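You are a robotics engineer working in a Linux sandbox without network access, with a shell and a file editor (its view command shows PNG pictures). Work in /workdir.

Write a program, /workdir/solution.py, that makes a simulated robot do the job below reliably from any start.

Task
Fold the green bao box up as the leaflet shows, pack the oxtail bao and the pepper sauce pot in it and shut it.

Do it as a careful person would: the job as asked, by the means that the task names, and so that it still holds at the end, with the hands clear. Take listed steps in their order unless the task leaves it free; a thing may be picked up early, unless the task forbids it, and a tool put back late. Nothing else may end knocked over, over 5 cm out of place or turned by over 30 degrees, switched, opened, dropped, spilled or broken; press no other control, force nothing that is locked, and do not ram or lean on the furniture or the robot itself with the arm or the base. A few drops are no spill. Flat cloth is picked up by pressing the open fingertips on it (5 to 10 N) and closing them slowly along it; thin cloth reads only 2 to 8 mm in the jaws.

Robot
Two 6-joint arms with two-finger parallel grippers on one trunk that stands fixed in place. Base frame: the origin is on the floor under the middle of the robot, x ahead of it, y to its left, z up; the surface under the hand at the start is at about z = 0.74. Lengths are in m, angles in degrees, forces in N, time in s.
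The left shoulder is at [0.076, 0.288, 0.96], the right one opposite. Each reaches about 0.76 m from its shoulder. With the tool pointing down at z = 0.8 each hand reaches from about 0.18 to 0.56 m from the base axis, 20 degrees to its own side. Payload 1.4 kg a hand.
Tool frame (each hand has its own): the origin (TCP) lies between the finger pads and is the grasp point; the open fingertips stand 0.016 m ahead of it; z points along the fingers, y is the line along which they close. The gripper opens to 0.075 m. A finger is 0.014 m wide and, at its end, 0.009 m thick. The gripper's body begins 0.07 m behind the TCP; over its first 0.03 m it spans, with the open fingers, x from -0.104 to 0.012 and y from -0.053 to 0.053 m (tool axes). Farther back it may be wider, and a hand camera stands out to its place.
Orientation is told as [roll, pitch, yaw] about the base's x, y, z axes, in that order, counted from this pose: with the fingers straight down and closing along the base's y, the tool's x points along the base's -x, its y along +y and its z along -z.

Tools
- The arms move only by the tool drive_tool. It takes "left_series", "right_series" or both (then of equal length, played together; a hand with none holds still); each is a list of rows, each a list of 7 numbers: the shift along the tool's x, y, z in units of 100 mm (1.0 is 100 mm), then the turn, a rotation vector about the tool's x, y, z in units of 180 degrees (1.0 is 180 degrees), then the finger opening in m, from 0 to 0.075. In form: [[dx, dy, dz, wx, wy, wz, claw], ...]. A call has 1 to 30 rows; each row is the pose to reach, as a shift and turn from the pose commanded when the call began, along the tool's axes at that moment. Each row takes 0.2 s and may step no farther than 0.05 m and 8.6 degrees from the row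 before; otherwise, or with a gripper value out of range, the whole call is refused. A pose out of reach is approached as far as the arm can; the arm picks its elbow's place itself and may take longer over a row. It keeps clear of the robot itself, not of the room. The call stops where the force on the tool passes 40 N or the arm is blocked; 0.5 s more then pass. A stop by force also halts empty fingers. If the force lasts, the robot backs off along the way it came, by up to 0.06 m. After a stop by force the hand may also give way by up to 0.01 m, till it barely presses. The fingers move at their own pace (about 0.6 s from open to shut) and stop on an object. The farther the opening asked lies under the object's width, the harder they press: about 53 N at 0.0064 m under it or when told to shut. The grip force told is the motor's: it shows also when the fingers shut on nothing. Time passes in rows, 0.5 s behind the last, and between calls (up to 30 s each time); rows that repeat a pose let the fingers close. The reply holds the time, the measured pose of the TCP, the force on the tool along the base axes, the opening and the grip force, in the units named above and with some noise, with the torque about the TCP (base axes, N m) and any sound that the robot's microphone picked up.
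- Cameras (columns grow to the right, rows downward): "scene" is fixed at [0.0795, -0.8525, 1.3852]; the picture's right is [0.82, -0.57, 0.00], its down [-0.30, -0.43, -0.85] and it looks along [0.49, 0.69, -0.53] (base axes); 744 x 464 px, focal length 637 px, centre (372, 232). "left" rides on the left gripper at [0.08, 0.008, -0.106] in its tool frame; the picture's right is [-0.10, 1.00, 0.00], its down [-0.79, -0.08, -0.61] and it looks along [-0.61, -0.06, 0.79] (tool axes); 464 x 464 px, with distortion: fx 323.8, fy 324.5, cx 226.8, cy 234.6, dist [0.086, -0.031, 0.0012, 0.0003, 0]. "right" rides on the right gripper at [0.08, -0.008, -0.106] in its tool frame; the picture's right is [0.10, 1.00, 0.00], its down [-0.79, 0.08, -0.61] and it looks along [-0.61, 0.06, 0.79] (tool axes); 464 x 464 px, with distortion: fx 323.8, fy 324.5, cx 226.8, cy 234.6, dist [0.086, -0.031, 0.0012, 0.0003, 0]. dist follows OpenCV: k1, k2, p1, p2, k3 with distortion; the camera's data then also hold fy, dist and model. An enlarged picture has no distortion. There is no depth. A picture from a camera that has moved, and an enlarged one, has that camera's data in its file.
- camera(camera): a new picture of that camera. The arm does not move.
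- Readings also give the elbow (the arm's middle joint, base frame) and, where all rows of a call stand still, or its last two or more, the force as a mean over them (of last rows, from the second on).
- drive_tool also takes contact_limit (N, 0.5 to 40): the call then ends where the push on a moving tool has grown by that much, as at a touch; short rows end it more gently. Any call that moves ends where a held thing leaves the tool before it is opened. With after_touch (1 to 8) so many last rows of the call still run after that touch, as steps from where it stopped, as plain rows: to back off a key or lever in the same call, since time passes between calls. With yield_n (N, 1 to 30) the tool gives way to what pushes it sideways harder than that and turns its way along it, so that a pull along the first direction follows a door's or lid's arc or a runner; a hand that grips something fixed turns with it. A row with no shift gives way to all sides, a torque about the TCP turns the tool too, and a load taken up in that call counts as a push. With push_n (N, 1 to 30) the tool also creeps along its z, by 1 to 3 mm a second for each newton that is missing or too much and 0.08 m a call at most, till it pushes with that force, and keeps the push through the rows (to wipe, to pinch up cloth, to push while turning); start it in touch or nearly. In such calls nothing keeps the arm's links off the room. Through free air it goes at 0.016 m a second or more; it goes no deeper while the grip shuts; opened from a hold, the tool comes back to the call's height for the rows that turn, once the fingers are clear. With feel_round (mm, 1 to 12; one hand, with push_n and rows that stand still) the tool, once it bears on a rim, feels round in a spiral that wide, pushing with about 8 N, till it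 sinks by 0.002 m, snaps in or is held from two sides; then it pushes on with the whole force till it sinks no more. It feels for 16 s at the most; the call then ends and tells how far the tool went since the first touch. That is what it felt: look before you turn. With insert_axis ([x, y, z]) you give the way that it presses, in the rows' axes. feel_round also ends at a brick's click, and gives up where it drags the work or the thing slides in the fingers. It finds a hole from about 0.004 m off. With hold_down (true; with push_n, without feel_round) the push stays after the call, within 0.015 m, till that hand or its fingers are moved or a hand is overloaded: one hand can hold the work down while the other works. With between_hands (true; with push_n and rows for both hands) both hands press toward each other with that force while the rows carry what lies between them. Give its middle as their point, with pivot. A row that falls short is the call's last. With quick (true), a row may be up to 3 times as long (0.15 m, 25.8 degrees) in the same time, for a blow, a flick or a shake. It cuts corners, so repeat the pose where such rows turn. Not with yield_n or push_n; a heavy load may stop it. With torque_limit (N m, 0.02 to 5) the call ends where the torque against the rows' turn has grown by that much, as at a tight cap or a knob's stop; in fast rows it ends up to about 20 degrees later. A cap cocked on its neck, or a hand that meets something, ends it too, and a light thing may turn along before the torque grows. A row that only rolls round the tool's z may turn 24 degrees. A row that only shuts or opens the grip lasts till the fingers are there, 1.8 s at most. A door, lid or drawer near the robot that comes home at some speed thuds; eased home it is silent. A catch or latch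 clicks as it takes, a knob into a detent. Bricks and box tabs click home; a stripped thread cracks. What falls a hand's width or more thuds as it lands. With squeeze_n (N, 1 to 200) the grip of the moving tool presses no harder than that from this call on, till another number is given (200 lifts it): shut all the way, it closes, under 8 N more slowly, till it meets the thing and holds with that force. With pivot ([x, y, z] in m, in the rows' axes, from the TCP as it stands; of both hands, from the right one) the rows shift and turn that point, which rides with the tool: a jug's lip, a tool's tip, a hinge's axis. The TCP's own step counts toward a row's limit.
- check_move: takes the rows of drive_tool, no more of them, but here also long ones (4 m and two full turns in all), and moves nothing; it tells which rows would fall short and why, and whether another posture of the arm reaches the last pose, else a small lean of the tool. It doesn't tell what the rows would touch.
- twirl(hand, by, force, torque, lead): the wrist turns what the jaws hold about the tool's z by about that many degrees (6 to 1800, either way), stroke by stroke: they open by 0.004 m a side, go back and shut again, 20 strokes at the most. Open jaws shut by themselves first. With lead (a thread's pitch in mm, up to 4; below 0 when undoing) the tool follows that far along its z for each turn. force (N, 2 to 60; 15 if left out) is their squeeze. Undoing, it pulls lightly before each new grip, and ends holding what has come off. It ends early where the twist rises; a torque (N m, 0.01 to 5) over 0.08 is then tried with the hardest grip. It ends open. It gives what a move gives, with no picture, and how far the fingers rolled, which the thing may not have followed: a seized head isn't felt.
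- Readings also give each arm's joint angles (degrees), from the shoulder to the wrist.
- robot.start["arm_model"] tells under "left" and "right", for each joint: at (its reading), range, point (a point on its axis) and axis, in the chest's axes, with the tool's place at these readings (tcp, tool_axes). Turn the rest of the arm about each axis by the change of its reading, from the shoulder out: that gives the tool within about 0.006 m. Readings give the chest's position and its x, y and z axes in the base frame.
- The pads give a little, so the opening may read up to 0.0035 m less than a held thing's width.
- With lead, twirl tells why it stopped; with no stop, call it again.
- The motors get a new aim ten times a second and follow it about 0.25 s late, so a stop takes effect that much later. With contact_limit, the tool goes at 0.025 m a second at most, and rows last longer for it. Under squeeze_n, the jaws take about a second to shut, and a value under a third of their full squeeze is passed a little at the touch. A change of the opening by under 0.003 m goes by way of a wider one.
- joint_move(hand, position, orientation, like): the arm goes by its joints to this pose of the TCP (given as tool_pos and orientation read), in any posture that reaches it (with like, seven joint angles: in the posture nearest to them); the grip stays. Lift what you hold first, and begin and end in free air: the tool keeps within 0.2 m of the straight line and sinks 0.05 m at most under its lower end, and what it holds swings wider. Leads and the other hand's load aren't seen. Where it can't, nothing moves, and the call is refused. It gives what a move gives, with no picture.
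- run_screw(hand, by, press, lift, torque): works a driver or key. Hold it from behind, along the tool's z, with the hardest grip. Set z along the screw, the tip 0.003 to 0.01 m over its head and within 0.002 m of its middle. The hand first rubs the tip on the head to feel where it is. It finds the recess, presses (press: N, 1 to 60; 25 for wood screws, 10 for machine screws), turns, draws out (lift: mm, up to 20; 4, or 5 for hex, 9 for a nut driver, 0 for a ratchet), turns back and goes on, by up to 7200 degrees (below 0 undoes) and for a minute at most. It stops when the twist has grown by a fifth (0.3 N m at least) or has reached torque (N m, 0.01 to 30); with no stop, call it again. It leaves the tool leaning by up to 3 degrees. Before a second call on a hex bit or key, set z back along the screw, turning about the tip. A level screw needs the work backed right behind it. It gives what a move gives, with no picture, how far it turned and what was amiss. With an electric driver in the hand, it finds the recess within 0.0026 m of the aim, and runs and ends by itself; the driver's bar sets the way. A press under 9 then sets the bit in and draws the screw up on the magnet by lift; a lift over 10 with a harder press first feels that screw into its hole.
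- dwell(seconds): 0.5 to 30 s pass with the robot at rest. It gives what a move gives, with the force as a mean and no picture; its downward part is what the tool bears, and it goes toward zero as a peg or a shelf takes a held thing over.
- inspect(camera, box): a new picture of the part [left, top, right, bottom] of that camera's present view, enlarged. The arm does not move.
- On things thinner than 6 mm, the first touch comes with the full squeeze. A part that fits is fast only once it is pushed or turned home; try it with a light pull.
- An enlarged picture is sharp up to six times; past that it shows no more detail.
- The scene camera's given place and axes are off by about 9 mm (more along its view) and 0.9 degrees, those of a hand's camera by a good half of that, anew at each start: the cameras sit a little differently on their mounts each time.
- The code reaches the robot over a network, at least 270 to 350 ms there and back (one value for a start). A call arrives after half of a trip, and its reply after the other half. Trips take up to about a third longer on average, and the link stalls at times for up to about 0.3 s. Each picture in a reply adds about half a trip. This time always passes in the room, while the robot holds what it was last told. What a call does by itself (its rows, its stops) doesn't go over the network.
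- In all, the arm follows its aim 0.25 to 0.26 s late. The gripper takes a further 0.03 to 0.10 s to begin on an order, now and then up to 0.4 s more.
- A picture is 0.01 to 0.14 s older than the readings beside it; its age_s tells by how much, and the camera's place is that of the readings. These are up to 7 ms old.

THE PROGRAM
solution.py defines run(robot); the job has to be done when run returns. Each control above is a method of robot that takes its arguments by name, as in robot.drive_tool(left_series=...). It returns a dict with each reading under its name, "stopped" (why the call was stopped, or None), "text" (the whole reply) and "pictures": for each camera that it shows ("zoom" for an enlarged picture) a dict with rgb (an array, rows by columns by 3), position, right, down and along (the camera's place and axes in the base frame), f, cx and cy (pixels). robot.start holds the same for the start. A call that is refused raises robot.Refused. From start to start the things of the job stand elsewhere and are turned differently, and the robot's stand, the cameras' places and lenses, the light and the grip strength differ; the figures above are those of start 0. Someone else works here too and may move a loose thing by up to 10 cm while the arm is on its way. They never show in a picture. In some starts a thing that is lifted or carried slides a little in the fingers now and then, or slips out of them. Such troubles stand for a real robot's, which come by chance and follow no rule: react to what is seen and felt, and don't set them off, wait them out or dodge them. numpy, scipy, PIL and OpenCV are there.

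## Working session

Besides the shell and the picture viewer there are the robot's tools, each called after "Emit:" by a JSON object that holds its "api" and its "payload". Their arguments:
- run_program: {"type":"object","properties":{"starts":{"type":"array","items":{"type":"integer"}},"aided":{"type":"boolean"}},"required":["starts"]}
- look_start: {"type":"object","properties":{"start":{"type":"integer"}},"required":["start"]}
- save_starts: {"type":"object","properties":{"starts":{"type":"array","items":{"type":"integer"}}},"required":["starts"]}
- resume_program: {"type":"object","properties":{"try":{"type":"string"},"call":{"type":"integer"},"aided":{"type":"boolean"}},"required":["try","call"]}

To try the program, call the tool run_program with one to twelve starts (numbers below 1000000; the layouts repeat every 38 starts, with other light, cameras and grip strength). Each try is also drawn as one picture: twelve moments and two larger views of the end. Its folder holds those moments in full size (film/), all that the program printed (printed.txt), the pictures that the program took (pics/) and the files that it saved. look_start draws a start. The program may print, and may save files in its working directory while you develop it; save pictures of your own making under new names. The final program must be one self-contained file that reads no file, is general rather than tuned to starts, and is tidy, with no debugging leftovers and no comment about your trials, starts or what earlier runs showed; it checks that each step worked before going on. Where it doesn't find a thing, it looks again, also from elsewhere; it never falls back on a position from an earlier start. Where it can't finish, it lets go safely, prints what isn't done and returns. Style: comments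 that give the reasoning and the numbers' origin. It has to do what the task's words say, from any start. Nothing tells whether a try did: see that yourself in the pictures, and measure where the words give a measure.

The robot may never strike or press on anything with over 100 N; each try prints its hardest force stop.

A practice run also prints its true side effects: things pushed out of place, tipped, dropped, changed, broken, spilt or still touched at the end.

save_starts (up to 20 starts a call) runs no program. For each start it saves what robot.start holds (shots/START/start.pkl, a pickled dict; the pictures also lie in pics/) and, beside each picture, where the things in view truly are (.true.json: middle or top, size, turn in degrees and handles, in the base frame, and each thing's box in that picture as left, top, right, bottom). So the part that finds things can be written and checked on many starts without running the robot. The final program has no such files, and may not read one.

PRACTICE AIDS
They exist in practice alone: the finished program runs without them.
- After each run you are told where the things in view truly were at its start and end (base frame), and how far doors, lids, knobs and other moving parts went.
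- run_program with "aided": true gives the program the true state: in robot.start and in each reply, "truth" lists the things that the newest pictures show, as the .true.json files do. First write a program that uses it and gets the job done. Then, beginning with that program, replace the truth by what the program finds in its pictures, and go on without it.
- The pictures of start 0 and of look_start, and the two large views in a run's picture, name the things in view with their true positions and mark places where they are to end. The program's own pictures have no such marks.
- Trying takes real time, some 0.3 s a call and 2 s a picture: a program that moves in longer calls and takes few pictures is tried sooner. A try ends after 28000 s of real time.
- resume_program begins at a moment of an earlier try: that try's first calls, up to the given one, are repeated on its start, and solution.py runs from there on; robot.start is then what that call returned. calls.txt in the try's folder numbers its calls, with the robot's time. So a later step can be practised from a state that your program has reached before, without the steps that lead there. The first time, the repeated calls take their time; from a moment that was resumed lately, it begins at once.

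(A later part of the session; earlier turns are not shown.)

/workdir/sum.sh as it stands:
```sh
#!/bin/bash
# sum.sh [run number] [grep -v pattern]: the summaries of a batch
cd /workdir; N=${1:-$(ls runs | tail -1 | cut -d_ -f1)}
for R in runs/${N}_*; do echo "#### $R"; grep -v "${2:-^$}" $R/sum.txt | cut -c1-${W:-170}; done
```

```bash
cd /workdir; cat new/k_items.py; cat new/m_run.py
```

```text
# ---------------------------------------------------------------- the bao and the pot

class Item:
    """A thing to be packed. It is known by the oval at its top: half axes, height and the tint inside."""

    def __init__(self, name, arm, width, half_axes, height, tint, sure, parking, berth):
        self.name, self.arm, self.width = name, arm, width
        self.half_axes, self.height, self.tint = half_axes, height, np.array(tint, np.float32)
        self.round = half_axes[0] == half_axes[1]
        self.sure = sure                          # a share of the oval that nothing else on the table reaches
        self.parking = np.r_[parking, TABLE]      # clear of all that card and hands sweep
        self.berth = np.r_[berth, 0]              # its place in the box
        self.place = None


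def things_to_pack(rig):
    """The bao is known by its upper bun, the pot by the red disc on its lid."""
    return [Item("bao", rig.left, 0.053, (0.039, 0.023), 0.032, (0.7, 0.3, -1), 0.49, (0.40, 0.50), (0.004, 0.031)),
            Item("sauce pot", rig.right, 0.050, (0.018, 0.018), 0.033, (1, -0.5, -0.5), 0.75,
                 (0.37, -0.41), (0.004, -0.046))]


def sight(view, item, middle, reach):
    place, share = find_item(view, item, np.array(middle[:2]) - reach, np.array(middle[:2]) + reach)
    item.place = place if share > item.sure else None
    return item.place is not None


def look_for(rig, item, from_afar):
    """Find an item on its hand's side of the table: with the scene camera, else with the hand's."""
    arm = item.arm
    middle, reach = (0.43, arm.sign * 0.27), np.array([0.34, 0.36])
    if from_afar and sight(rig.look_down(), item, middle, reach):
        return
    for y, yaw in ((0.36, 0), (0.3, -60), (0.16, 0), (0.36, 110)):
        rig.swing({arm: lookout(arm, y, yaw)})
        if sight(rig.look(arm), item, middle, reach):
            return
    raise Stopped(f"the {item.name} was not found")


def over(item, point, angles, height, grip=None):
    height += 0.03 * abs(np.sin(np.radians(angles[2])))       # a rolled hand has one finger lower
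    return Aim(hand_at(item.arm, np.r_[point[:2], TABLE + height], angles), grip)


def eyeing(item, point, angles, height):
    """Drawn back along its fingers to a height, the hand has all of the item in its picture."""
    T = over(item, point, angles, 0.03).target
    return pose(None, T[:3, 2] / T[2, 2] * (height - 0.03)) @ T


def grasp_angles(rig, item, goal, ends):
    """The hand's angles at the item and at its goal: across the item, in reach, and leaning little.

    `ends` are the yaws that it may have at the goal, each with a roll if that matters there.
    """
    arm, point = item.arm, item.place[:3, 3]
    across = range(-90, 91, 30) if item.round else (-arm.sign * heading(item.place)) % 180 - np.array([0, 180])
    options = [((yaw, pitch, roll), (last, pitch, last_roll or roll)) for yaw in across for last, last_roll in ends
               for pitch in range(-42, 31, 12) for roll in (0, -12, 12, 24)]
    options.sort(key=lambda o: abs(o[0][1] + 18) + 2 * abs(o[0][2]) + 0.1 * abs(o[0][0] - o[1][0]))
    for start, end in options:
        poses = [eyeing(item, point, start, 0.12)] + [
            over(item, *key).target for key in ((point, start, 0.01), (goal, end, 0.1), (goal, end, 0.01))]
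        if all(arm.margin(T) > 6 for T in poses) and rig.reaches(arm, poses):
            return start, end
    raise Failure(f"the {item.name} is out of reach")


def pick_up(rig, item, goal, ends):
    """Close in on an item until two looks agree, and lift it a little; gives the hand's angles at the goal."""
    arm = item.arm
    for height in (0.12, 0.08, 0.08, 0.08):
        point, (start, end) = item.place[:3, 3], grasp_angles(rig, item, goal, ends)
        rig.swing({arm: eyeing(item, point, start, height)})
        if not sight(rig.look(arm), item, point, 0.15):
            raise Stopped("the item is no longer there")
        if height < 0.1 and np.linalg.norm(item.place[:3, 3] - point) < 0.008:
            break
    point = item.place[:3, 3]
    rig.move({arm: [over(item, point, start, 0.06), over(item, point, start, 0.010)]}, step=0.015, hold=1)
    rig.move({arm: over(item, point, start, 0.010, 0.0)}, hold=6, squeeze_n=10)      # both are soft and light
    if abs(arm.width - item.width) > 0.009:
        raise Stopped("the fingers missed the item")
    rig.move({arm: over(item, point, start, 0.028)}, step=0.012, carrying=True)
    return end


def put_down(rig, item, point, angles, width, height=0.010):
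    arm = item.arm
    if arm.width < item.width - 0.012:
        raise Stopped("the item has slipped out")
    rig.move({arm: over(item, point, angles, height)}, step=0.012, hold=1, carrying=True)
    rig.move({arm: over(item, point, angles, height, width)}, hold=3, squeeze_n=FULL)
    rig.move({arm: over(item, point, angles, 0.11)})


def park(rig, item):
    """Carry an item, just over the table, out of the way of the folding."""
    arm = item.arm
    for number in range(6):
        try:
            look_for(rig, item, number % 2 == 0)
            if np.linalg.norm(item.place[:3, 3] - item.parking) > 0.025:
                angles = pick_up(rig, item, item.parking, [(60, None), (30, None), (0, None)])
                rig.move({arm: over(item, item.parking, angles, 0.028)}, step=0.02, carrying=True)
                put_down(rig, item, item.parking, angles, OPEN)
                rig.move({arm: eyeing(item, item.parking, angles, 0.11)}, hold=1)
                if not sight(rig.look(arm), item, item.parking, 0.06):
                    raise Stopped("the item is not where it was put")
            return home(rig, arm)
        except Stopped:
            retreat(rig)
    raise Failure(f"the {item.name} could not be moved out of the way")


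def is_packed(rig, item):
    """Look into the box from the item's side."""
    arm, berth = item.arm, apply(rig.box, item.berth)
    rig.settle({arm: over(item, berth, (90 - arm.sign * heading(rig.box), -5, -8), 0.14, OPEN)})
    there = sight(rig.look(arm), item, rig.box[:3, 3], 0.13)
    home(rig, arm)
    return there and (np.abs(apply(inv(rig.box), item.place[:3, 3])[:2]) < (0.04, 0.068)).all()


def pack(rig, item):
    """Carry an item low up to the box, then over the side wall and down; the wrist leans off the lid."""
    arm = item.arm
    for number in range(6):
        try:
            if item.place is None:
                look_for(rig, item, number % 2 == 1)
            berth, edge = apply(rig.box, [item.berth, (-0.012, arm.sign * 0.2, 0)])
            angles = pick_up(rig, item, berth, [(90 - arm.sign * heading(rig.box), -9)])
            rig.move({arm: [over(item, edge, angles, 0.028), over(item, edge, angles, 0.098)]},
                     step=0.025, carrying=True)
            rig.settle({arm: over(item, berth, angles, 0.098)}, step=0.025, carrying=True)
            put_down(rig, item, berth, angles, item.width + 0.008, 0.012)
            if is_packed(rig, item):
                return
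        except Stopped:
            retreat(rig)
        see(rig)
        if is_packed(rig, item):
            return
        item.place = None
    raise Failure(f"the {item.name} is not packed")
# ---------------------------------------------------------------- the job

def prepare(rig, items):
    """Calibrate roughly, clear the table, lay the blank ready, and calibrate again where the work is."""
    surveys = survey(rig)
    for item in items:
        park(rig, item)
    home(rig)
    see(rig)
    rig.place = BACK_PLACE
    bring_to_place(rig)
    survey(rig, surveys)
    home(rig)


def fold_back_wall(rig, items):
    see(rig)
    repeat(rig, "the back wall could not be lifted",
           lambda: rig.folds["back"] > 35 and rig.folds["left wing"] < 8, raise_back, tries=6)
    repeat(rig, "the back wall does not stand", lambda: rig.folds["back"] > 77, overfold_back, tries=6)


def fold_front_wall(rig, items):
    rig.place = MAIN_PLACE
    bring_to_place(rig)
    repeat(rig, "the front wall does not stand", lambda: rig.folds["front"] > 78, overfold_front, tries=6)


def fold_all_ears(rig, items):
    for arm in (rig.right, rig.left):
        repeat(rig, f"the {arm.side} ears are not in",
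               lambda: min(rig.folds[f"{arm.side} {wall} ear"] for wall in ("back", "front")) >= EAR_IN,
               fold_ears, arm, tries=3)


def fold_sides(rig, items):
    for arm in rig.arms:
        repeat(rig, f"the {arm.side} side wall is not locked",
               lambda: arm.side in rig.locked and rig.folds[arm.side + " outer"] > 80, fold_side, arm)


def pack_items(rig, items):
    for item in items:
        bring_to_place(rig, 2)
        pack(rig, item)
        see(rig)
    attempt(rig, slide, True)


def fold_wings(rig, items):
    for arm in rig.arms:
        repeat(rig, f"the lid's {arm.side} wing is not in",
               lambda: rig.folds[arm.side + " wing"] >= WING_IN and rig.folds["tuck"] >= TUCK_BENT,
               fold_lid_flaps, arm, tries=3)


def close_box(rig, items):
    repeat(rig, "the lid does not stay shut", lambda: rig.folds["back"] + rig.folds["lid"] > 172, shut_lid)


STAGES = [("get ready", prepare), ("fold the back wall up", fold_back_wall),
          ("fold the front wall up", fold_front_wall), ("fold the ears in", fold_all_ears),
          ("fold and lock the side walls", fold_sides), ("pack the bao and the pot", pack_items),
          ("fold the lid's wings and tuck", fold_wings), ("shut the lid", close_box)]


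def run(robot):
    rig = Rig(robot)
    items = things_to_pack(rig)
    for number, (_, stage) in enumerate(STAGES):
        try:
            stage(rig, items)
        except (Failure, robot.Refused) as failure:
            print(f"Stopped: {failure}. Not done: {'; '.join(name for name, _ in STAGES[number:])}.")
            try:
                retreat(rig)
            except (Failure, robot.Refused):
                print("The hands could not be drawn clear.")
            return
    print("The box is folded, packed and shut.")
```

```bash
cd /workdir; W=150 ./sum.sh 083 "STAGE\|calib\|find_blank" > /tmp/s83.txt; awk '/083_start41/,/083_start43/' /tmp/s83.txt | tail -28; awk '/083_start46/,/083_start49/' /tmp/s83.txt | grep -n "item\|RETREAT\|FAILED\|pick_up\|put_down\|survey" 
```

```text
#372   see (409,2,-1.9) back=89 lid=1 tuck=-3 lo=33 rbe=85 ro=9 ri=-3 rw=-3 q88 | err 0.6 0.2 TRUE rfe:90 rbe:90 ro:3
#380     lock_side:1488 None {'heard': 'click, click'}
#388   see (410,1,-1.8) tuck=0 lbe=90 lo=91 lt=86 li=92 rfe=90 ro=7 rw=-0 q81 | err 0.6 0.4
#388 fold_side right t=954 real=1804
#394   see (410,-2,-1.7) tuck=-2 lw=-6 rbe=91 rw=-2 q85 | err 2.4 0.5 9s
#405   see (410,-1,-1.4) rt=4 ri=14 q85 | err 1.8 0.7 TRUE ri:10 8s
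#414   see (413,-2,0.7) ro=32 rt=6 ri=24 q77 | err 2.3 0.6 TRUE rt:14 ri:11 6s
#417   see (414,-5,1.1) rfe=94 rbe=93 q75 | err 4.9 0.7 TRUE rt:14 ri:11
#425     lock_side:1488 None {'heard': 'click, click'}
#433   see (417,-2,1.8) lw=-4 rfe=90 rbe=90 ro=87 rt=87 ri=93 q73 | err 0.9 0.5
#453   see (416,-3,1.7)  q72 | err 0.3 0.4
#456   item sauce pot (368,-414,0.0) 0.967 true (367,-402,-148.2)
#459   item sauce pot (368,-412,0.0) 0.953 true (367,-402,-148.2)
#473   see (417,-4,1.8)  q75 | err 0.9 0.5
#473 slide  t=1158 real=2187
#484   see (411,-3,-0.1) front=90 q78 | err 2.1 0.2
#484 fold_lid_flaps left t=1180 real=2226
#490   see (425,1,0.0) lid=4 tuck=45 q80 | err 1.3 0.5 TRUE tuck:41
#498   see (418,-1,0.3) lid=-1 tuck=49 lw=88 q76 | err 0.6 0.5 TRUE tuck:44
#503   see (418,-3,0.4) tuck=46 q81 | err 1.4 0.7
#503 fold_lid_flaps right t=1229 real=2330
#508   see (418,-4,0.2) lw=90 q80 | err 2.8 0.7 TRUE tuck:43
#516   see (416,-2,0.3) back=92 lid=-3 tuck=50 rw=93 q77 | err 2.5 0.5 TRUE lid:1 tuck:45
#521   see (417,0,0.3) tuck=48 q66 | err 0.6 0.5
#521 shut_lid  t=1274 real=2422
#539   see (420,0,2.3) front=98 lid=90 tuck=86 lo=88 q69 | err 2.1 0.7 TRUE rt:89
#539 DONE t=1313 real=2488 cpu=253
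#### runs/083_start43
2:#42 survey 17 (427,-5,-58.3) true (428,-2,-57.0) scene fix [0.024, 1.025]
3:#46   item bao (476,302,104.0) 0.651 true (491,284,-55.3)
4:#49   item bao (476,317,80.0) 0.596 true (491,284,-55.3)
5:#52   item bao (482,288,124.0) 0.495 true (491,284,-55.3)
6:#55   item bao (477,302,120.0) 0.66 true (491,284,-55.3)
7:#64   item bao (406,485,116.0) 0.702 true (418,482,-59.3)
8:#81   item sauce pot (372,-412,0.0) 0.972 true (363,-402,-166.3)
20:#171 survey 16 (375,13,14.6) true (378,21,15.0) scene fix [0.028, 1.051]
60:#430   item bao (384,431,112.0) 0.452 true (380,392,-60.4)
61:#430   RETREAT Stopped('the item is no longer there')
63:#437   item bao (427,-85,176.0) 0.306 true (380,392,-60.4)
64:#439   item bao (265,300,88.0) 0.43 true (380,392,-60.4)
65:#441   item bao (265,305,88.0) 0.557 true (380,392,-60.4)
66:#444   item bao (208,327,64.0) 0.405 true (380,392,-60.4)
67:#444   RETREAT Stopped('the item is no longer there')
69:#451   item bao (441,-96,132.0) 0.329 true (380,392,-60.4)
70:#454   item bao (265,303,92.0) 0.58 true (380,392,-60.4)
71:#457   item bao (201,327,60.0) 0.404 true (380,392,-60.4)
72:#457   RETREAT Stopped('the item is no longer there')
74:#464   item bao (432,-105,176.0) 0.321 true (380,392,-60.4)
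75:#466   item bao (265,299,88.0) 0.431 true (380,392,-60.4)
76:#468   item bao (265,303,92.0) 0.577 true (380,392,-60.4)
77:#471   item bao (199,326,60.0) 0.399 true (380,392,-60.4)
78:#471   RETREAT Stopped('the item is no longer there')
80:#478   item bao (430,-107,0.0) 0.326 true (380,392,-60.4)
81:#481   item bao (265,306,92.0) 0.577 true (380,392,-60.4)
82:#484   item bao (201,330,64.0) 0.419 true (380,392,-60.4)
83:#484   RETREAT Stopped('the item is no longer there')
85:#491   item bao (445,-98,128.0) 0.341 true (380,392,-60.4)
86:#493   item bao (265,291,88.0) 0.452 true (380,392,-60.4)
87:#495   item bao (265,305,92.0) 0.576 true (380,392,-60.4)
88:#498   item bao (201,327,68.0) 0.416 true (380,392,-60.4)
89:#498   RETREAT Stopped('the item is no longer there')
91:#505   item bao (438,-107,164.0) 0.33 true (380,392,-60.4)
92:#506 FAILED Failure('the bao is not packed') t=1173 real=2193
93:#506   RETREAT Failure('the bao is not packed')
```

```bash
cd /workdir; cat new/c_view.py; cat new/f_survey.py
```

```text
# ---------------------------------------------------------------- pictures

def grown(mask, pixels):
    return cv2.dilate(mask.astype(np.uint8), np.ones((2 * pixels + 1,) * 2, np.uint8)) > 0


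def sample(image, uv, outside=0.0):
    uv = np.asarray(uv, np.float32)
    return cv2.remap(image.astype(np.float32, copy=False), uv[..., 0], uv[..., 1], cv2.INTER_LINEAR,
                     borderMode=cv2.BORDER_CONSTANT, borderValue=(outside,) * 3)


def told_camera(picture):
    axes = np.array([picture[key] for key in ("right", "down", "along")]).T
    return pose(Rotation.from_matrix(axes).as_matrix(), picture["position"])


class View:
    """A picture freed of lens distortion, its camera's true pose, and what the robot hides in it."""

    def __init__(self, picture, camera, hulls=(), play=0.005):
        self.camera = camera
        self.play = play             # by how many radians the camera may look past its pose
        self.f = np.array([picture["f"], picture.get("fy", picture["f"])])
        self.centre = np.array([picture["cx"], picture["cy"]]) - 0.5      # pixel centres at whole numbers
        lens = np.array([[self.f[0], 0, self.centre[0]], [0, self.f[1], self.centre[1]], [0, 0, 1]])
        distortion = np.array(picture.get("dist", np.zeros(5)), float)
        self.rgb = cv2.undistort(picture["rgb"].astype(np.float32), lens, distortion)
        self.light = self.rgb.mean(2)
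        self.green = self.rgb[..., 1] - 0.5 * (self.rgb[..., 0] + self.rgb[..., 2])
        # Green lies 0.3 to 0.6 of the brightness over red and blue on the card, 0.06 at most on grey.
        red, green, blue = cv2.split(cv2.GaussianBlur(self.rgb, (0, 0), 0.8))
        self.card = (green - np.maximum(red, blue) > 0.09 * green + 2) & (self.light > 0)
        robot = np.zeros(self.light.shape, np.uint8)
        for hull in hulls:
            if apply(inv(camera), hull)[:, 2].min() > 0.02:
                cv2.fillConvexPoly(robot, cv2.convexHull(self.pixels(hull).astype(np.int32)), 1)
        border = cv2.undistort(np.ones_like(self.light), lens, distortion) < 0.99
        self.blocked = grown((grown(robot, max(8, int(0.008 * self.f[0]))) & ~self.card) | border, 2)

    def pixels(self, P, camera=None):
        """Where points of the base frame show."""
        Q = apply(inv(self.camera if camera is None else camera), P)
        return np.clip(Q[..., :2] / np.maximum(Q[..., 2:], 1e-3), -9, 9) * self.f + self.centre

    def from_above(self, image, height, low, high, cell):
        """An image laid onto a level plane (rows along x, columns along y), and where it is known."""
        xs, ys = (np.arange(a, b, cell) for a, b in zip(low, high))
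        uv = self.pixels(np.stack(np.meshgrid(xs, ys, [TABLE + height], indexing="ij"), -1)[:, :, 0])
        return sample(image, uv), sample(self.blocked, uv, 1.0) < 0.5


def find_blank(view, turns):
    """The pose of the flat blank that best covers the green in a view, and the share that agrees."""
    cell, low = 0.005, np.array([-0.15, -0.75])
    card, known = view.from_above(view.card, 0, low, (1.0, 0.85), cell)
    evidence = ((2 * card - 1) * known).astype(np.float32)
    grid = np.stack(np.meshgrid(*[np.arange(-64, 65) * cell] * 2, [0], indexing="ij"), -1)[:, :, 0]
    best = (-np.inf,)
    for turn in turns:
        shape = panel_at(grid @ rz(turn)) >= 0
        template = (2.0 * shape - grown(shape, 5)).astype(np.float32)
        _, score, _, (column, row) = cv2.minMaxLoc(cv2.matchTemplate(evidence, template, cv2.TM_CCORR))
        if score > best[0]:
            shown = (np.abs(template) * known[row:row + 129, column:column + 129]).sum()
            best = (score, lying(*(low + (np.array([row, column]) + 64) * cell), turn),
                    score / max(shown, 0.5 * np.abs(template).sum()))
    return best[1:]


def find_edges(view, uv, normals, reach, strength):
    """Search along normals for the strongest edge: its offset in pixels, and its strength."""
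    offsets = np.arange(-reach - 1, reach + 1.01, 0.5)
    line = uv[:, None] + normals[:, None] * offsets[:, None]
    found = np.where(sample(view.blocked, line, 1.0) > 0, 0, strength(line))
    peak = np.argmax((found * (1 - 0.4 * (offsets / reach) ** 2))[:, 2:-2], 1) + 2
    near = peak[:, None] + np.arange(-2, 3)
    values = np.take_along_axis(found, near, 1)
    weights = np.maximum(values - 0.6 * values[:, 2:3], 0) + 1e-9
    return (weights * offsets[near]).sum(1) / weights.sum(1), values[:, 2]


def image_normals(uv, ahead):
    along = ahead - uv
    length = np.linalg.norm(along, axis=1) + 1e-9
    return along[:, ::-1] * [1, -1] / length[:, None], length


def fit_camera(view, box):
    """Set a view's camera to the pose from which the flat blank's outline fits; gives the points that do."""
    points = apply(box, RIMS.point[RIMS.outline] + UP * CARD / 2)
    ahead, out = (points + 0.2 * v[RIMS.outline] @ box[:3, :3].T for v in (RIMS.along, 0.004 * RIMS.out))
    first, x = view.camera, np.zeros(6)
    for reach in (22, 12, 6, 3, 3):
        uv = view.pixels(points)
        normals = image_normals(uv, view.pixels(ahead))[0]
        normals *= np.sign((normals * (view.pixels(out) - uv)).sum(1))[:, None]
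        offset, step = find_edges(view, uv, normals, reach, lambda line: (
            sample(view.green, line - normals[:, None]) - sample(view.green, line + normals[:, None])))
        good = step > 8
        wanted = (uv * normals).sum(1) + offset

        def misses(x):
            shown = view.pixels(points, first @ pose(rot(x[3:]), x[:3]))
            return np.r_[((shown * normals).sum(1) - wanted)[good], x / spread * reach * 0.2]

        spread = np.array([0.01] * 3 + [0.06] * 3)
        fit = least_squares(misses, x, loss="cauchy", f_scale=max(0.5, reach / 6), x_scale=spread)
        x = fit.x
        view.camera = first @ pose(rot(x[3:]), x[:3])
    return int((np.abs(fit.fun[:-6]) < 1).sum())


def find_item(view, item, low, high):
    """The item's pose, and how much of its oval shows an edge with the item's tint inside.

    The table may be lighter or darker than the item, so of the brightness only the edge's line counts.
    """
    cell = 0.0015
    logs, known = view.from_above(np.log(view.rgb + 15), item.height, low, high, cell)

    def slope(image, blur, faint):       # as a complex number, of length 1 on a clear edge
        rows, columns = np.gradient(cv2.GaussianBlur(image, (0, 0), blur))
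        return (rows + 1j * columns) / np.sqrt(rows ** 2 + columns ** 2 + faint ** 2) * ~grown(~known, 3)

    tint, light = 0.4 * slope(logs @ item.tint, 1.3, 0.008), 0.6 * slope(logs.mean(2), 0.8, 0.015) ** 2
    maps = [cv2.GaussianBlur(part.astype(np.float32), (0, 0), 0.8) for z in (tint, light) for part in (z.real, z.imag)]
    circle = np.exp(1j * np.linspace(0, 2 * np.pi, 96, endpoint=False))
    long, short = np.array(item.half_axes) / cell
    best = (-1, None)
    for turn in np.arange(0, 180, 180 if item.round else 4):
        turned = np.exp(1j * np.radians(turn))
        rim = (long * circle.real + 1j * short * circle.imag) * turned
        inward = -np.exp(1j * np.angle(short * circle.real + 1j * long * circle.imag)) * turned
        cells, score = tuple(np.round([rim.real + 30, rim.imag + 30]).astype(int)), 0
        for image, wanted in zip(maps, (inward.real, inward.imag, (inward ** 2).real, (inward ** 2).imag)):
            kernel = np.zeros((61, 61), np.float32)
            np.add.at(kernel, cells, wanted / len(rim))
            score = score + cv2.filter2D(image, -1, kernel, borderType=cv2.BORDER_CONSTANT)
        _, top, _, (column, row) = cv2.minMaxLoc(score)
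        if top > best[0]:
            best = top, pose(rz(turn), np.r_[np.array(low) + np.array([row, column]) * cell, TABLE])
    return best[1], best[0]
# ---------------------------------------------------------------- calibration on the flat blank

# Fingertip places round the blank's middle (x, outward, height) and angles, like those of the work.
SURVEY = [(-0.03, 0.10, 0.12, 0, 0, 15), (-0.03, 0.06, 0.11, 50, 0, 0), (-0.01, 0.07, 0.09, 90, -15, -10),
          (0.03, 0.05, 0.10, 90, -20, 25), (-0.03, 0.0, 0.10, 40, -15, 25), (-0.03, 0.02, 0.10, 0, -25, 0),
          (0.01, 0.02, 0.12, 0, -5, 40), (-0.03, 0.10, 0.10, -45, 0, 0), (0.03, 0.10, 0.08, 0, 10, 20)]
FLAT_CORNERS = corners((-0.125, 0.295), (-0.23, 0.23), [0])


def aside(arm):
    return hand_at(arm, (0.15, arm.sign * 0.53, TABLE + 0.19), (-30, 0, 0))


def lookout(arm, y, yaw=0):
    """As high as the wrist lets a hand look down from, `y` to its own side."""
    return hand_at(arm, (0.29, arm.sign * y, TABLE + 0.205), (yaw, 2, 0))


def find_tip(light, guess):
    """The pixel of a fingertip's end, in a picture in which the finger is the darkest thing."""
    x0, y0 = np.round(guess).astype(int) - 36
    patch = cv2.resize(light[y0:y0 + 72, x0:x0 + 72], None, fx=4, fy=4, interpolation=cv2.INTER_CUBIC)
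    level = 0.5 * (np.percentile(patch, 4) + np.percentile(patch[:100], 20))
    labels = cv2.connectedComponents((patch < level).astype(np.uint8))[1]
    foot = labels[-1][labels[-1] > 0]
    if not len(foot):
        return np.full(2, np.nan)
    rows, columns = np.nonzero(labels == np.bincount(foot).argmax())
    top = rows.min()
    if top == 0:
        return np.full(2, np.nan)
    return np.array([x0 + (columns[np.abs(rows - top - 10) <= 4].mean() + 0.5) / 4, y0 + top / 4]) - 0.5


class Shot:
    """A hand's picture of the flat blank: the camera's pose in the blank's frame, and the arm's readings."""

    def __init__(self, arm, view, box, weight):
        self.arm, self.view, self.camera, self.weight = arm, view, inv(box) @ view.camera, weight
        self.q, self.width, self.loads = arm.q, arm.width, arm.loads(arm.q)
        self.tool = inv(arm.forward(arm.q)[0]) @ arm.read


def calibrate(rig, surveys):
    """Fit the joints' errors, the cameras' mounts and the blank's places to [(blank's pose, shots), ...].

    Gives the last place of the blank and the share of its shots that the fit explains.
    """
    fingers = []
    for arm in rig.arms:
        own = [shot for _, shots in surveys for shot in shots if shot.arm is arm]
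        if len(own) > 4:       # the fingers stand still in the pictures while all else moves
            ends = corners([0.006], np.array([-1, 1]) * (own[-1].width / 2 + 0.001), [0.0142])
            light = np.median([shot.view.light for shot in own], 0).astype(np.float32)
            tips = [find_tip(light, guess) for guess in own[0].view.pixels(ends, arm.told_mount)]
            fingers.append((arm, own[0].view, ends, np.array(tips)))
    # How far each unknown may be off: the mount, then each joint's offset, give and play.
    spread = np.r_[[0.005] * 3, [0.01] * 3, np.radians([0.7, 0.7, 0.7, 2, 1, 2]),
                   np.radians([1e-3, 0.3, 1, 1, 1, 1e-3]), np.radians([1e-3, 0.3, 0.1, 0.25, 0.25, 0.25])]
    spread = np.r_[spread, spread, [0.02, 0.02, 0.05] * len(surveys)]

    def unpack(x):
        for arm, own in zip(rig.arms, x[:48].reshape(2, -1)):
            arm.mount, arm.error = arm.told_mount @ pose(rot(own[3:6]), own[:3]), own[6:].reshape(3, 6)
        return [lying(box[0, 3] + dx, box[1, 3] + dy, heading(box) + np.degrees(turn))
                for (box, _), (dx, dy, turn) in zip(surveys, x[48:].reshape(-1, 3))]

    def misses(x):
        places, result = unpack(x), [x / spread]
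        for arm, view, ends, tips in fingers:
            result.append(np.nan_to_num(view.pixels(ends, arm.mount) - tips).ravel() / 0.4)
        for place, (_, shots) in zip(places, surveys):
            for shot in shots:
                T = shot.arm.forward(shot.q + (shot.arm.error * shot.loads).sum(0))[0] @ shot.tool
                shown = place @ shot.camera @ inv(shot.arm.mount)
                result.append(shot.weight * np.r_[(shown[:3, 3] - T[:3, 3]) / 0.0007,
                                                  rotvec(shown[:3, :3] @ T[:3, :3].T) / 0.003])
        return np.concatenate(result)

    fit = least_squares(misses, np.zeros(len(spread)), x_scale=spread, loss="soft_l1", f_scale=2, max_nfev=8)
    fit = least_squares(misses, fit.x, x_scale=spread, loss="cauchy", f_scale=2.5, max_nfev=6)
    last = fit.fun[-6 * len(surveys[-1][1]):].reshape(-1, 6)
    return unpack(fit.x)[-1], np.mean(np.abs(last).max(1) < 6)


def align(view, box, turns):
    """Set a view's camera to the pose from which it sees the flat blank at `box`; tells whether that fits."""
    view.camera = box @ inv(find_blank(view, turns)[0]) @ view.camera
    return fit_camera(view, box) > 120        # of some 450 points on the outline


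def locate_blank(rig):
    """The flat blank's pose to a few centimetres, from the scene camera or else from a hand's."""
    for arm in [None] + rig.arms:
        if arm:
            rig.swing({arm: lookout(arm, 0.06)})
        box, share = find_blank(rig.look(arm) if arm else rig.look_down(), range(-180, 180, 4))
        if arm:
            rig.swing({arm: aside(arm)})
        if share > 0.7:
            return box
    raise Failure("the flat blank was not found")


def survey_shots(rig, arm, box, first):
    """One hand's shots of the flat blank. The first time, a shot from high up gives a rough calibration."""
    shots = []
    middle = np.array([max(box[0, 3], 0.36), arm.sign * max(arm.sign * box[1, 3], -0.09), TABLE])      # in reach
    poses = [(hand_at(arm, middle + [x, arm.sign * y, z], angles), 1) for x, y, z, *angles in SURVEY]
    if first:
        rig.swing({arm: lookout(arm, max(arm.sign * box[1, 3] + 0.06, 0))})
        view = rig.look(arm)
        if align(view, box, heading(box) + np.arange(-12, 13, 3)):
            shots.append(Shot(arm, view, box, 1))
            box = calibrate(rig, [(box, shots)])[0]
    else:
        poses.append((beside(arm), 2))       # the box is looked at from there
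    for target, weight in poses:
        if arm.margin(target) > 4:
            rig.swing({arm: target})
            view = rig.look(arm)
            if fit_camera(view, box) > 60:
                shots.append(Shot(arm, view, box, weight))
    rig.swing({arm: aside(arm)})
    return shots


def survey(rig, earlier=()):
    """Calibrate both arms and the scene camera on the flat blank, which must lie still meanwhile."""
    rig.swing({arm: aside(arm) for arm in rig.arms})
    for _ in range(3):
        box = locate_blank(rig)

        def scene_in_blank():
            view = rig.look_down(apply(box, FLAT_CORNERS))
            told = inv(rig.scene_fix) @ view.camera
            fits = align(view, box, heading(box) + np.arange(-12, 13, 3))
            return inv(box) @ view.camera @ inv(told) if fits else None

        before = scene_in_blank()
        shots = [survey_shots(rig, arm, box, not earlier) for arm in rig.arms]
        after = scene_in_blank()
        shifted = before is not None and (after is None or gap(inv(before), inv(after))[0] > 0.004)
        if shifted or min(map(len, shots)) < 5:
            continue
        rig.box, explained = calibrate(rig, [*earlier, (box, shots[0] + shots[1])])
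        if explained > 0.8:
            if after is not None:
                rig.scene_fix, rig.scene_play = rig.box @ after, 0.0007
            return [*earlier, (rig.box, shots[0] + shots[1])]
    raise Failure("the arms could not be calibrated on the blank")
```

```bash
cd /workdir; cat new/d_arm.py; cat new/e_hands.py
```

```text
# ---------------------------------------------------------------- the arms

TIP, THICK, HALF = 0.016, 0.009, 0.007     # a fingertip: ahead of the TCP, its thickness, half its width
OPEN = 0.075
FULL = 200                                 # the squeeze_n that lifts the limit on the grip
STIFFNESS = np.array([80, 80, 80, 12, 12, 10.0])                # N m per radian, from pressing on the table
FRICTION = np.radians([0.17, 0.33, 0.30, 0.20, 0.25, 0.25])     # how far a moving joint trails in free air
BALL = 1.1 * np.r_[np.eye(3), -np.eye(3), corners(*[(-0.58, 0.58)] * 3)]


def read_pose(reply, side):
    R = Rotation.from_euler("xyz", reply[side + "_orientation"], degrees=True).as_matrix()
    return pose(R @ DOWN, reply[side + "_tool_pos"])


def row_to(T, grip, command):
    D = inv(command) @ T
    return np.r_[D[:3, 3] * 10, rotvec(D[:3, :3]) / np.pi, np.clip(grip, 0, OPEN)].tolist()


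class Aim:
    """A true tool pose, with the opening and a force that the tool's point `at` is to exert there."""

    def __init__(self, target, grip=None, push=(0, 0, 0), at=(0, 0, TIP)):
        self.target, self.grip, self.push, self.at = target, grip, np.array(push, float), at


class Arm:
    """One arm: its kinematics, and how its true pose differs from the pose that it reads."""

    def __init__(self, start, side):
        model = start["arm_model"][side]
        self.side, self.sign = side, 1 if side == "left" else -1
        self.used = [i for i, (low, high) in enumerate(model["range"]) if high > low]
        chest = pose(np.array(start["chest axes"], float).T, start["chest position"])
        self.zero = np.radians(model["at"])[self.used]
        self.limits = np.radians(model["range"])[self.used]
        self.points = apply(chest, np.array(model["point"])[self.used])
        self.axes = np.array([unit(chest[:3, :3] @ model["axis"][i]) for i in self.used])
        axes = Rotation.from_matrix(np.array(model["tool_axes"], float).T).as_matrix()
        self.tool = chest @ pose(axes, model["tcp"])
        self.mount = self.told_mount = inv(read_pose(start, side)) @ told_camera(start["pictures"][side])
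        self.error = np.zeros((3, 6))      # of each joint: offset, give under load, play
        self.sag = np.zeros(6)             # what weight leaves between command and reading
        self.way = np.zeros(6)             # the way that each joint last went, from -1 to 1
        self.update(start)
        self.command, self.grip = self.read, min(self.width, OPEN)
        self.lost = False                  # after a stop the command is only roughly known

    def update(self, reply):
        self.read = read_pose(reply, self.side)
        self.q = np.radians(reply[self.side + "_joint angles"])[self.used]
        self.width = reply[self.side + "_grip_width"]
        self.force = np.linalg.norm(reply[self.side + "_force"])

    def forward(self, q):
        """The tool's pose, and each joint's point and axis, at joint angles q."""
        R, t = np.eye(3), np.zeros(3)
        points, axes = np.empty((6, 3)), np.empty((6, 3))
        for j, (p, a, angle) in enumerate(zip(self.points, self.axes, q - self.zero)):
            points[j], axes[j] = R @ p + t, R @ a
            R = R @ rot(a * angle)
            t = points[j] - R @ p
        return pose(R, t) @ self.tool, points, axes

    def inverse(self, target, seed):
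        q = np.array(seed, float)
        for _ in range(40):
            T, points, axes = self.forward(q)
            miss = np.r_[target[:3, 3] - T[:3, 3], rotvec(target[:3, :3] @ T[:3, :3].T)]
            if np.abs(miss).max() < 1e-4:
                break
            J = np.vstack([np.cross(axes, T[:3, 3] - points).T, axes.T])
            step = np.linalg.solve(J.T @ J + 1e-5 * np.eye(6), J.T @ miss)
            q += step * min(1.0, 0.4 / np.abs(step).max())
        astray = np.abs(q - np.clip(q, *self.limits.T)).max() > 0.2       # into a posture that the arm lacks
        return self.inverse(target, self.zero) if astray and seed is not self.zero else q

    def within_limits(self, q, at):
        """Joint angles near q that the arm can take: the point `at` stays, the tool leans instead."""
        low, high = (self.limits + np.radians([2.5, -2.5])).T
        target = self.forward(q)[0]
        for _ in range(8 if ((q < low) | (q > high)).any() else 0):
            q = np.clip(q, low, high)
            free = (q > low) & (q < high)
            T, points, axes = self.forward(q)
            miss = np.r_[apply(target, at) - apply(T, at), 0.02 * rotvec(target[:3, :3] @ T[:3, :3].T)]
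            J = np.vstack([np.cross(axes, apply(T, at) - points).T, 0.02 * axes.T]) * free
            q = q + np.linalg.solve(J.T @ J + 1e-6 * np.eye(6), J.T @ miss)
        return q

    def margin(self, target):
        """How many degrees the tightest joint has left at this pose; below 0 it is out of reach."""
        q = self.inverse(target, self.zero)
        if gap(self.forward(q)[0], target)[0] > 0.001:
            return -90.0
        return np.degrees(min((q - self.limits[:, 0]).min(), (self.limits[:, 1] - q).min()))

    def loads(self, q):
        """What each kind of joint error scales with: 1, gravity's torque, and its sign."""
        T, p, axes = self.forward(q)
        middles = np.array([p[1], (p[1] + p[2]) / 2, (p[2] + p[3]) / 2, (p[3] + p[4]) / 2, p[5],
                            apply(T, [-0.04, 0, -0.09])])
        weights = np.outer([0, 1.4, 1.0, 0.45, 0.4, 0.7], -9.81 * UP)      # rough masses of the links
        moments = np.cumsum(np.cross(middles, weights)[::-1], 0)[::-1]
        torque = ((moments - np.cross(p, np.cumsum(weights[::-1], 0)[::-1])) * axes).sum(1)
        return np.array([np.ones(6), torque / 5, np.tanh(torque / 0.1)])

    def correction(self, q):
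        """The motion that takes the pose as read to the true pose."""
        return self.forward(q + (self.error * self.loads(q)).sum(0))[0] @ inv(self.forward(q)[0])

    @property
    def pose(self):
        return self.correction(self.q) @ self.read

    def hulls(self):
        """Convex parts that cover the fingers, the gripper, its motor and camera, and the links."""
        half = self.width / 2
        parts = [np.r_[corners((-HALF, HALF), (s * half, s * (half + THICK)), [TIP]),
                       corners((-0.074, HALF), (s * half, s * (half + 0.022)), [-0.058])] for s in (1, -1)]
        parts += [corners((-0.104, 0.012), (-0.06, 0.06), (-0.09, -0.058)),
                  corners((-0.075, -0.013), (-0.031, 0.031), (-0.2, -0.09)),
                  corners((-0.02, 0.102), (-0.022, 0.022), (-0.128, -0.092))]
        T, joints = self.pose, self.forward(self.q)[1]
        chain = np.r_[joints[1:5], [apply(T, [-0.044, 0, -0.19])]]
        return [apply(T, part) for part in parts] + [
            np.r_[a + radius * BALL, b + radius * BALL]
            for a, b, radius in zip(chain, chain[1:], (0.05, 0.075, 0.05, 0.045))]

    def commands(self, aims):
        """The (pose, opening) to command for each aim: soft joints need a lead to move and to push."""
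        q, last, grip, result = self.inverse(self.read, self.q), self.pose, self.grip, []
        for aim in aims:
            for share in (0.75, 1.0):
                before = q
                for _ in range(2):
                    q = self.inverse(inv(self.correction(q)) @ blend(last, aim.target, share), q)
                self.way = np.clip(self.way + (q - before) / FRICTION, -1, 1)
            q = self.within_limits(q, aim.at)
            T, points, axes = self.forward(q)
            lead = np.cross(axes, apply(T, aim.at) - points) @ aim.push / STIFFNESS
            last, grip = aim.target, grip if aim.grip is None else aim.grip
            led = np.clip(q + lead + self.sag + self.way * FRICTION, *(self.limits + np.radians([1, -1])).T)
            result.append((self.forward(led)[0], grip))
        return result


class Rig:
    """Both arms, moved by true poses in the base frame, and what is known of the box."""

    def __init__(self, robot):
        self.robot = robot
        self.left, self.right = self.arms = [Arm(robot.start, side) for side in SIDES]
        self.scene_fix = np.eye(4)         # the motion that takes the scene camera as told to its true pose
        self.scene_play = 0.015            # in radians, until it is calibrated
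        self.box = self.place = None       # where the box is, and where it belongs for the present step
        self.folds = dict.fromkeys(CREASES, 0.0)       # the creases' angles as the steps expect them
        self.seen = dict(self.folds)                   # and as they were last seen
        self.clicks = 0                                # of tabs going home
        self.locked = set()                            # the sides whose tabs have clicked

    def other(self, arm):
        return self.right if arm is self.left else self.left

    def note(self, reply):
        self.clicks += str(reply.get("heard", "")).count("click")
        for arm in self.arms:
            arm.update(reply)
        return reply

    def play(self, paths, step=0.03, hold=0, carrying=False, **options):
        """Run {arm: [(commanded pose, opening), ...]} in rows of `step` and 8 degrees at the most."""
        rows = [{arm: (arm.command, arm.grip) for arm in paths}]
        for k in range(max(map(len, paths.values()))):
            last, aims = rows[-1], {arm: path[min(k, len(path) - 1)] for arm, path in paths.items()}
            spans = [np.array(gap(last[arm][0], aims[arm][0])) / [step, 8] for arm in paths]
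            count = max(1, int(np.ceil(np.max(spans) - 1e-6)))
            rows += [{arm: (blend(last[arm][0], T, s), last[arm][1] + s * (grip - last[arm][1]))
                      for arm, (T, grip) in aims.items()} for s in np.arange(1, count + 1) / count]
        rows = rows[1:] + rows[-1:] * hold
        while rows:
            series = {arm.side + "_series": [row_to(*row[arm], arm.command) for row in rows[:30]] for arm in paths}
            reply = self.note(self.robot.drive_tool(**series, **options))
            why = reply["stopped"]
            stop = re.search(r"in row (\d+)", why or "")
            played = min(int(stop[1]) if stop else 30, len(rows))
            for arm in paths:
                arm.command, arm.grip = rows[played - 1][arm]
                arm.lost |= f"{arm.side} hand out of reach" in reply["text"]
            rows = rows[played:]
            if why:       # a stop makes the measured pose the commanded one, of both hands
                resume = {arm: [(arm.command, arm.grip)] for arm in self.arms}
                for arm in self.arms:
                    arm.command, arm.lost = arm.read, True
                # Card that slides out from between the fingers ends a call too, and does no harm.
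                if carrying or "left the tool" not in why:
                    raise Stopped(why)
                self.play(resume, carrying=True)

    def move(self, paths, **options):
        """Like play, with a true pose or an Aim, or a list of them, for each arm."""
        paths = {arm: path if isinstance(path, list) else [path] for arm, path in paths.items()}
        self.play({arm: arm.commands([p if isinstance(p, Aim) else Aim(p) for p in path])
                   for arm, path in paths.items()}, **options)

    def settle(self, paths, **options):
        """Move through free air, and learn from what the soft joints left short."""
        self.move(paths, hold=1, **options)
        for arm, path in paths.items():
            end = path[-1] if isinstance(path, list) else path
            target = end.target if isinstance(end, Aim) else end
            rest = arm.inverse(arm.read, arm.q) + arm.way * FRICTION
            if arm.lost or gap(arm.pose, target)[0] > 0.015:
                arm.command, arm.lost = arm.forward(rest + arm.sag)[0], False
                self.move({arm: end}, hold=1)
            else:
                arm.sag += 0.3 * (np.clip(arm.inverse(arm.command, arm.q) - rest, -0.012, 0.012) - arm.sag)
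            if gap(arm.pose, target)[0] > 0.02:
                raise Stopped("a pose was out of reach")

    def swing(self, targets):
        """A long way through free air, with open jaws: even in the joints, it meets none of their ends."""
        paths = {}
        for arm, target in targets.items():
            way = np.linspace(arm.q, arm.inverse(inv(arm.correction(arm.q)) @ target, arm.zero), 5)[1:-1]
            paths[arm] = [Aim(T, OPEN) for T in [arm.correction(q) @ arm.forward(q)[0] for q in way] + [target]]
        self.settle(paths, step=0.045, squeeze_n=FULL)

    def reaches(self, arm, poses):
        """Whether the robot itself leaves room for the hand to go through these poses."""
        rows = [row_to(inv(arm.correction(arm.q)) @ T, OPEN, arm.command) for T in poses]
        return "fall short" not in self.robot.check_move(**{arm.side + "_series": rows})["text"]

    def hulls(self):
        return self.left.hulls() + self.right.hulls()

    def look(self, arm, play=0.005):
        """The view of a hand's camera."""
        picture = self.robot.camera(camera=arm.side)["pictures"][arm.side]
        arm.read = told_camera(picture) @ inv(arm.told_mount)
        return View(picture, arm.pose @ arm.mount, self.hulls(), play)

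    def look_down(self, points=None):
        """The scene camera's view, enlarged on these points if they are given and in it."""
        whole = self.robot.start["pictures"]["scene"]
        if points is not None:
            Q = apply(inv(self.scene_fix @ told_camera(whole)), points)
            uv = Q[:, :2] / Q[:, 2:] * whole["f"] + [whole["cx"], whole["cy"]]
            low, high = (np.clip(v, 0, whole["rgb"].shape[1::-1]) for v in (uv.min(0) - 25, uv.max(0) + 25))
        if points is None or (high - low).min() < 60:
            picture = self.robot.camera(camera="scene")["pictures"]["scene"]
        else:
            picture = self.robot.inspect(camera="scene", box=np.r_[low, high].round().tolist())["pictures"]["zoom"]
        return View(picture, self.scene_fix @ told_camera(picture), self.hulls(), self.scene_play)
# ---------------------------------------------------------------- hand poses
# A hand's angles are (yaw, pitch, roll) as the right hand has them; the left one mirrors them. A pitch
# below 0 leans the hand toward its camera, which keeps the gripper's body off what lies ahead of it.

def hand_axes(arm, yaw, pitch, roll, lean=0.0):
    return ry(-lean) @ rz(-arm.sign * yaw) @ ry(pitch) @ rx(-arm.sign * roll) @ DOWN


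def hand_at(arm, tip, angles):
    """The tool pose that puts the middle between the fingertips on a point."""
    R = hand_axes(arm, *angles)
    return pose(R, np.asarray(tip, float) - TIP * R[:, 2])


def touch(rig, arm, point, toward, angles, push=(0, 0, 0), width=0.0, finger=0):
    """The aim that puts a fingertip's foremost corner, seen along `toward`, on a point of the box's frame."""
    R = hand_axes(arm, *angles)
    middle = np.array([0, finger * (width + THICK) / 2, TIP])
    half = np.array([HALF, THICK / 2 if finger else THICK + width / 2, 0])
    at = middle + half * np.clip(R.T @ toward / 0.15, -1, 1)
    return Aim(rig.box @ pose(R, point - R @ at), width, rig.box[:3, :3] @ push, at)


def press(rig, arm, folds, name, point, angles, force=0.0, **more):
    """The aim that pushes on a point of a panel's outer face while the creases have these angles."""
    frame = panel_frames(folds)[name]
    more.setdefault("push", force * frame[:3, 2])
    return touch(rig, arm, apply(frame, [*point, -CARD / 2]), frame[:3, 2], angles, **more)


def moved(rig, arm, aim, x, outward, z):
    """An aim shifted along the box's axes, without its push."""
    return Aim(pose(None, rig.box[:3, :3] @ [x, arm.sign * outward, z]) @ aim.target, aim.grip)


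def beside(arm):
    """From here a hand reaches all its work in a straight line, and sees the box between its fingers."""
    return hand_at(arm, (0.39, arm.sign * 0.22, TABLE + 0.17), (90, -28, 0))


def is_home(arm):
    return gap(arm.pose, beside(arm))[0] < 0.015


def home(rig, *arms):
    away = [arm for arm in arms or rig.arms if not is_home(arm) or arm.grip < OPEN]
    if away:
        rig.settle({arm: [beside(arm)] + [Aim(beside(arm), OPEN)] * 2 for arm in away},
                   step=0.045, squeeze_n=FULL)


def retreat(rig, tries=3):
    """After a stop: take the load off, let go, and draw each hand back along its fingers and up."""
    try:
        for arm in rig.arms:
            if not is_home(arm):
                T, grip = arm.pose, min(arm.width + 0.015, OPEN)
                back = pose(None, 0.02 * UP - 0.06 * T[:3, 2]) @ T
                high = pose(None, max(TABLE + 0.14 - back[2, 3], 0) * UP) @ back
                rig.move({arm: [Aim(T), Aim(T, grip), Aim(T), Aim(T), back, high]}, step=0.02, squeeze_n=FULL)
        home(rig)
    except Stopped:
        if tries == 1:
            raise
        retreat(rig, tries - 1)
```

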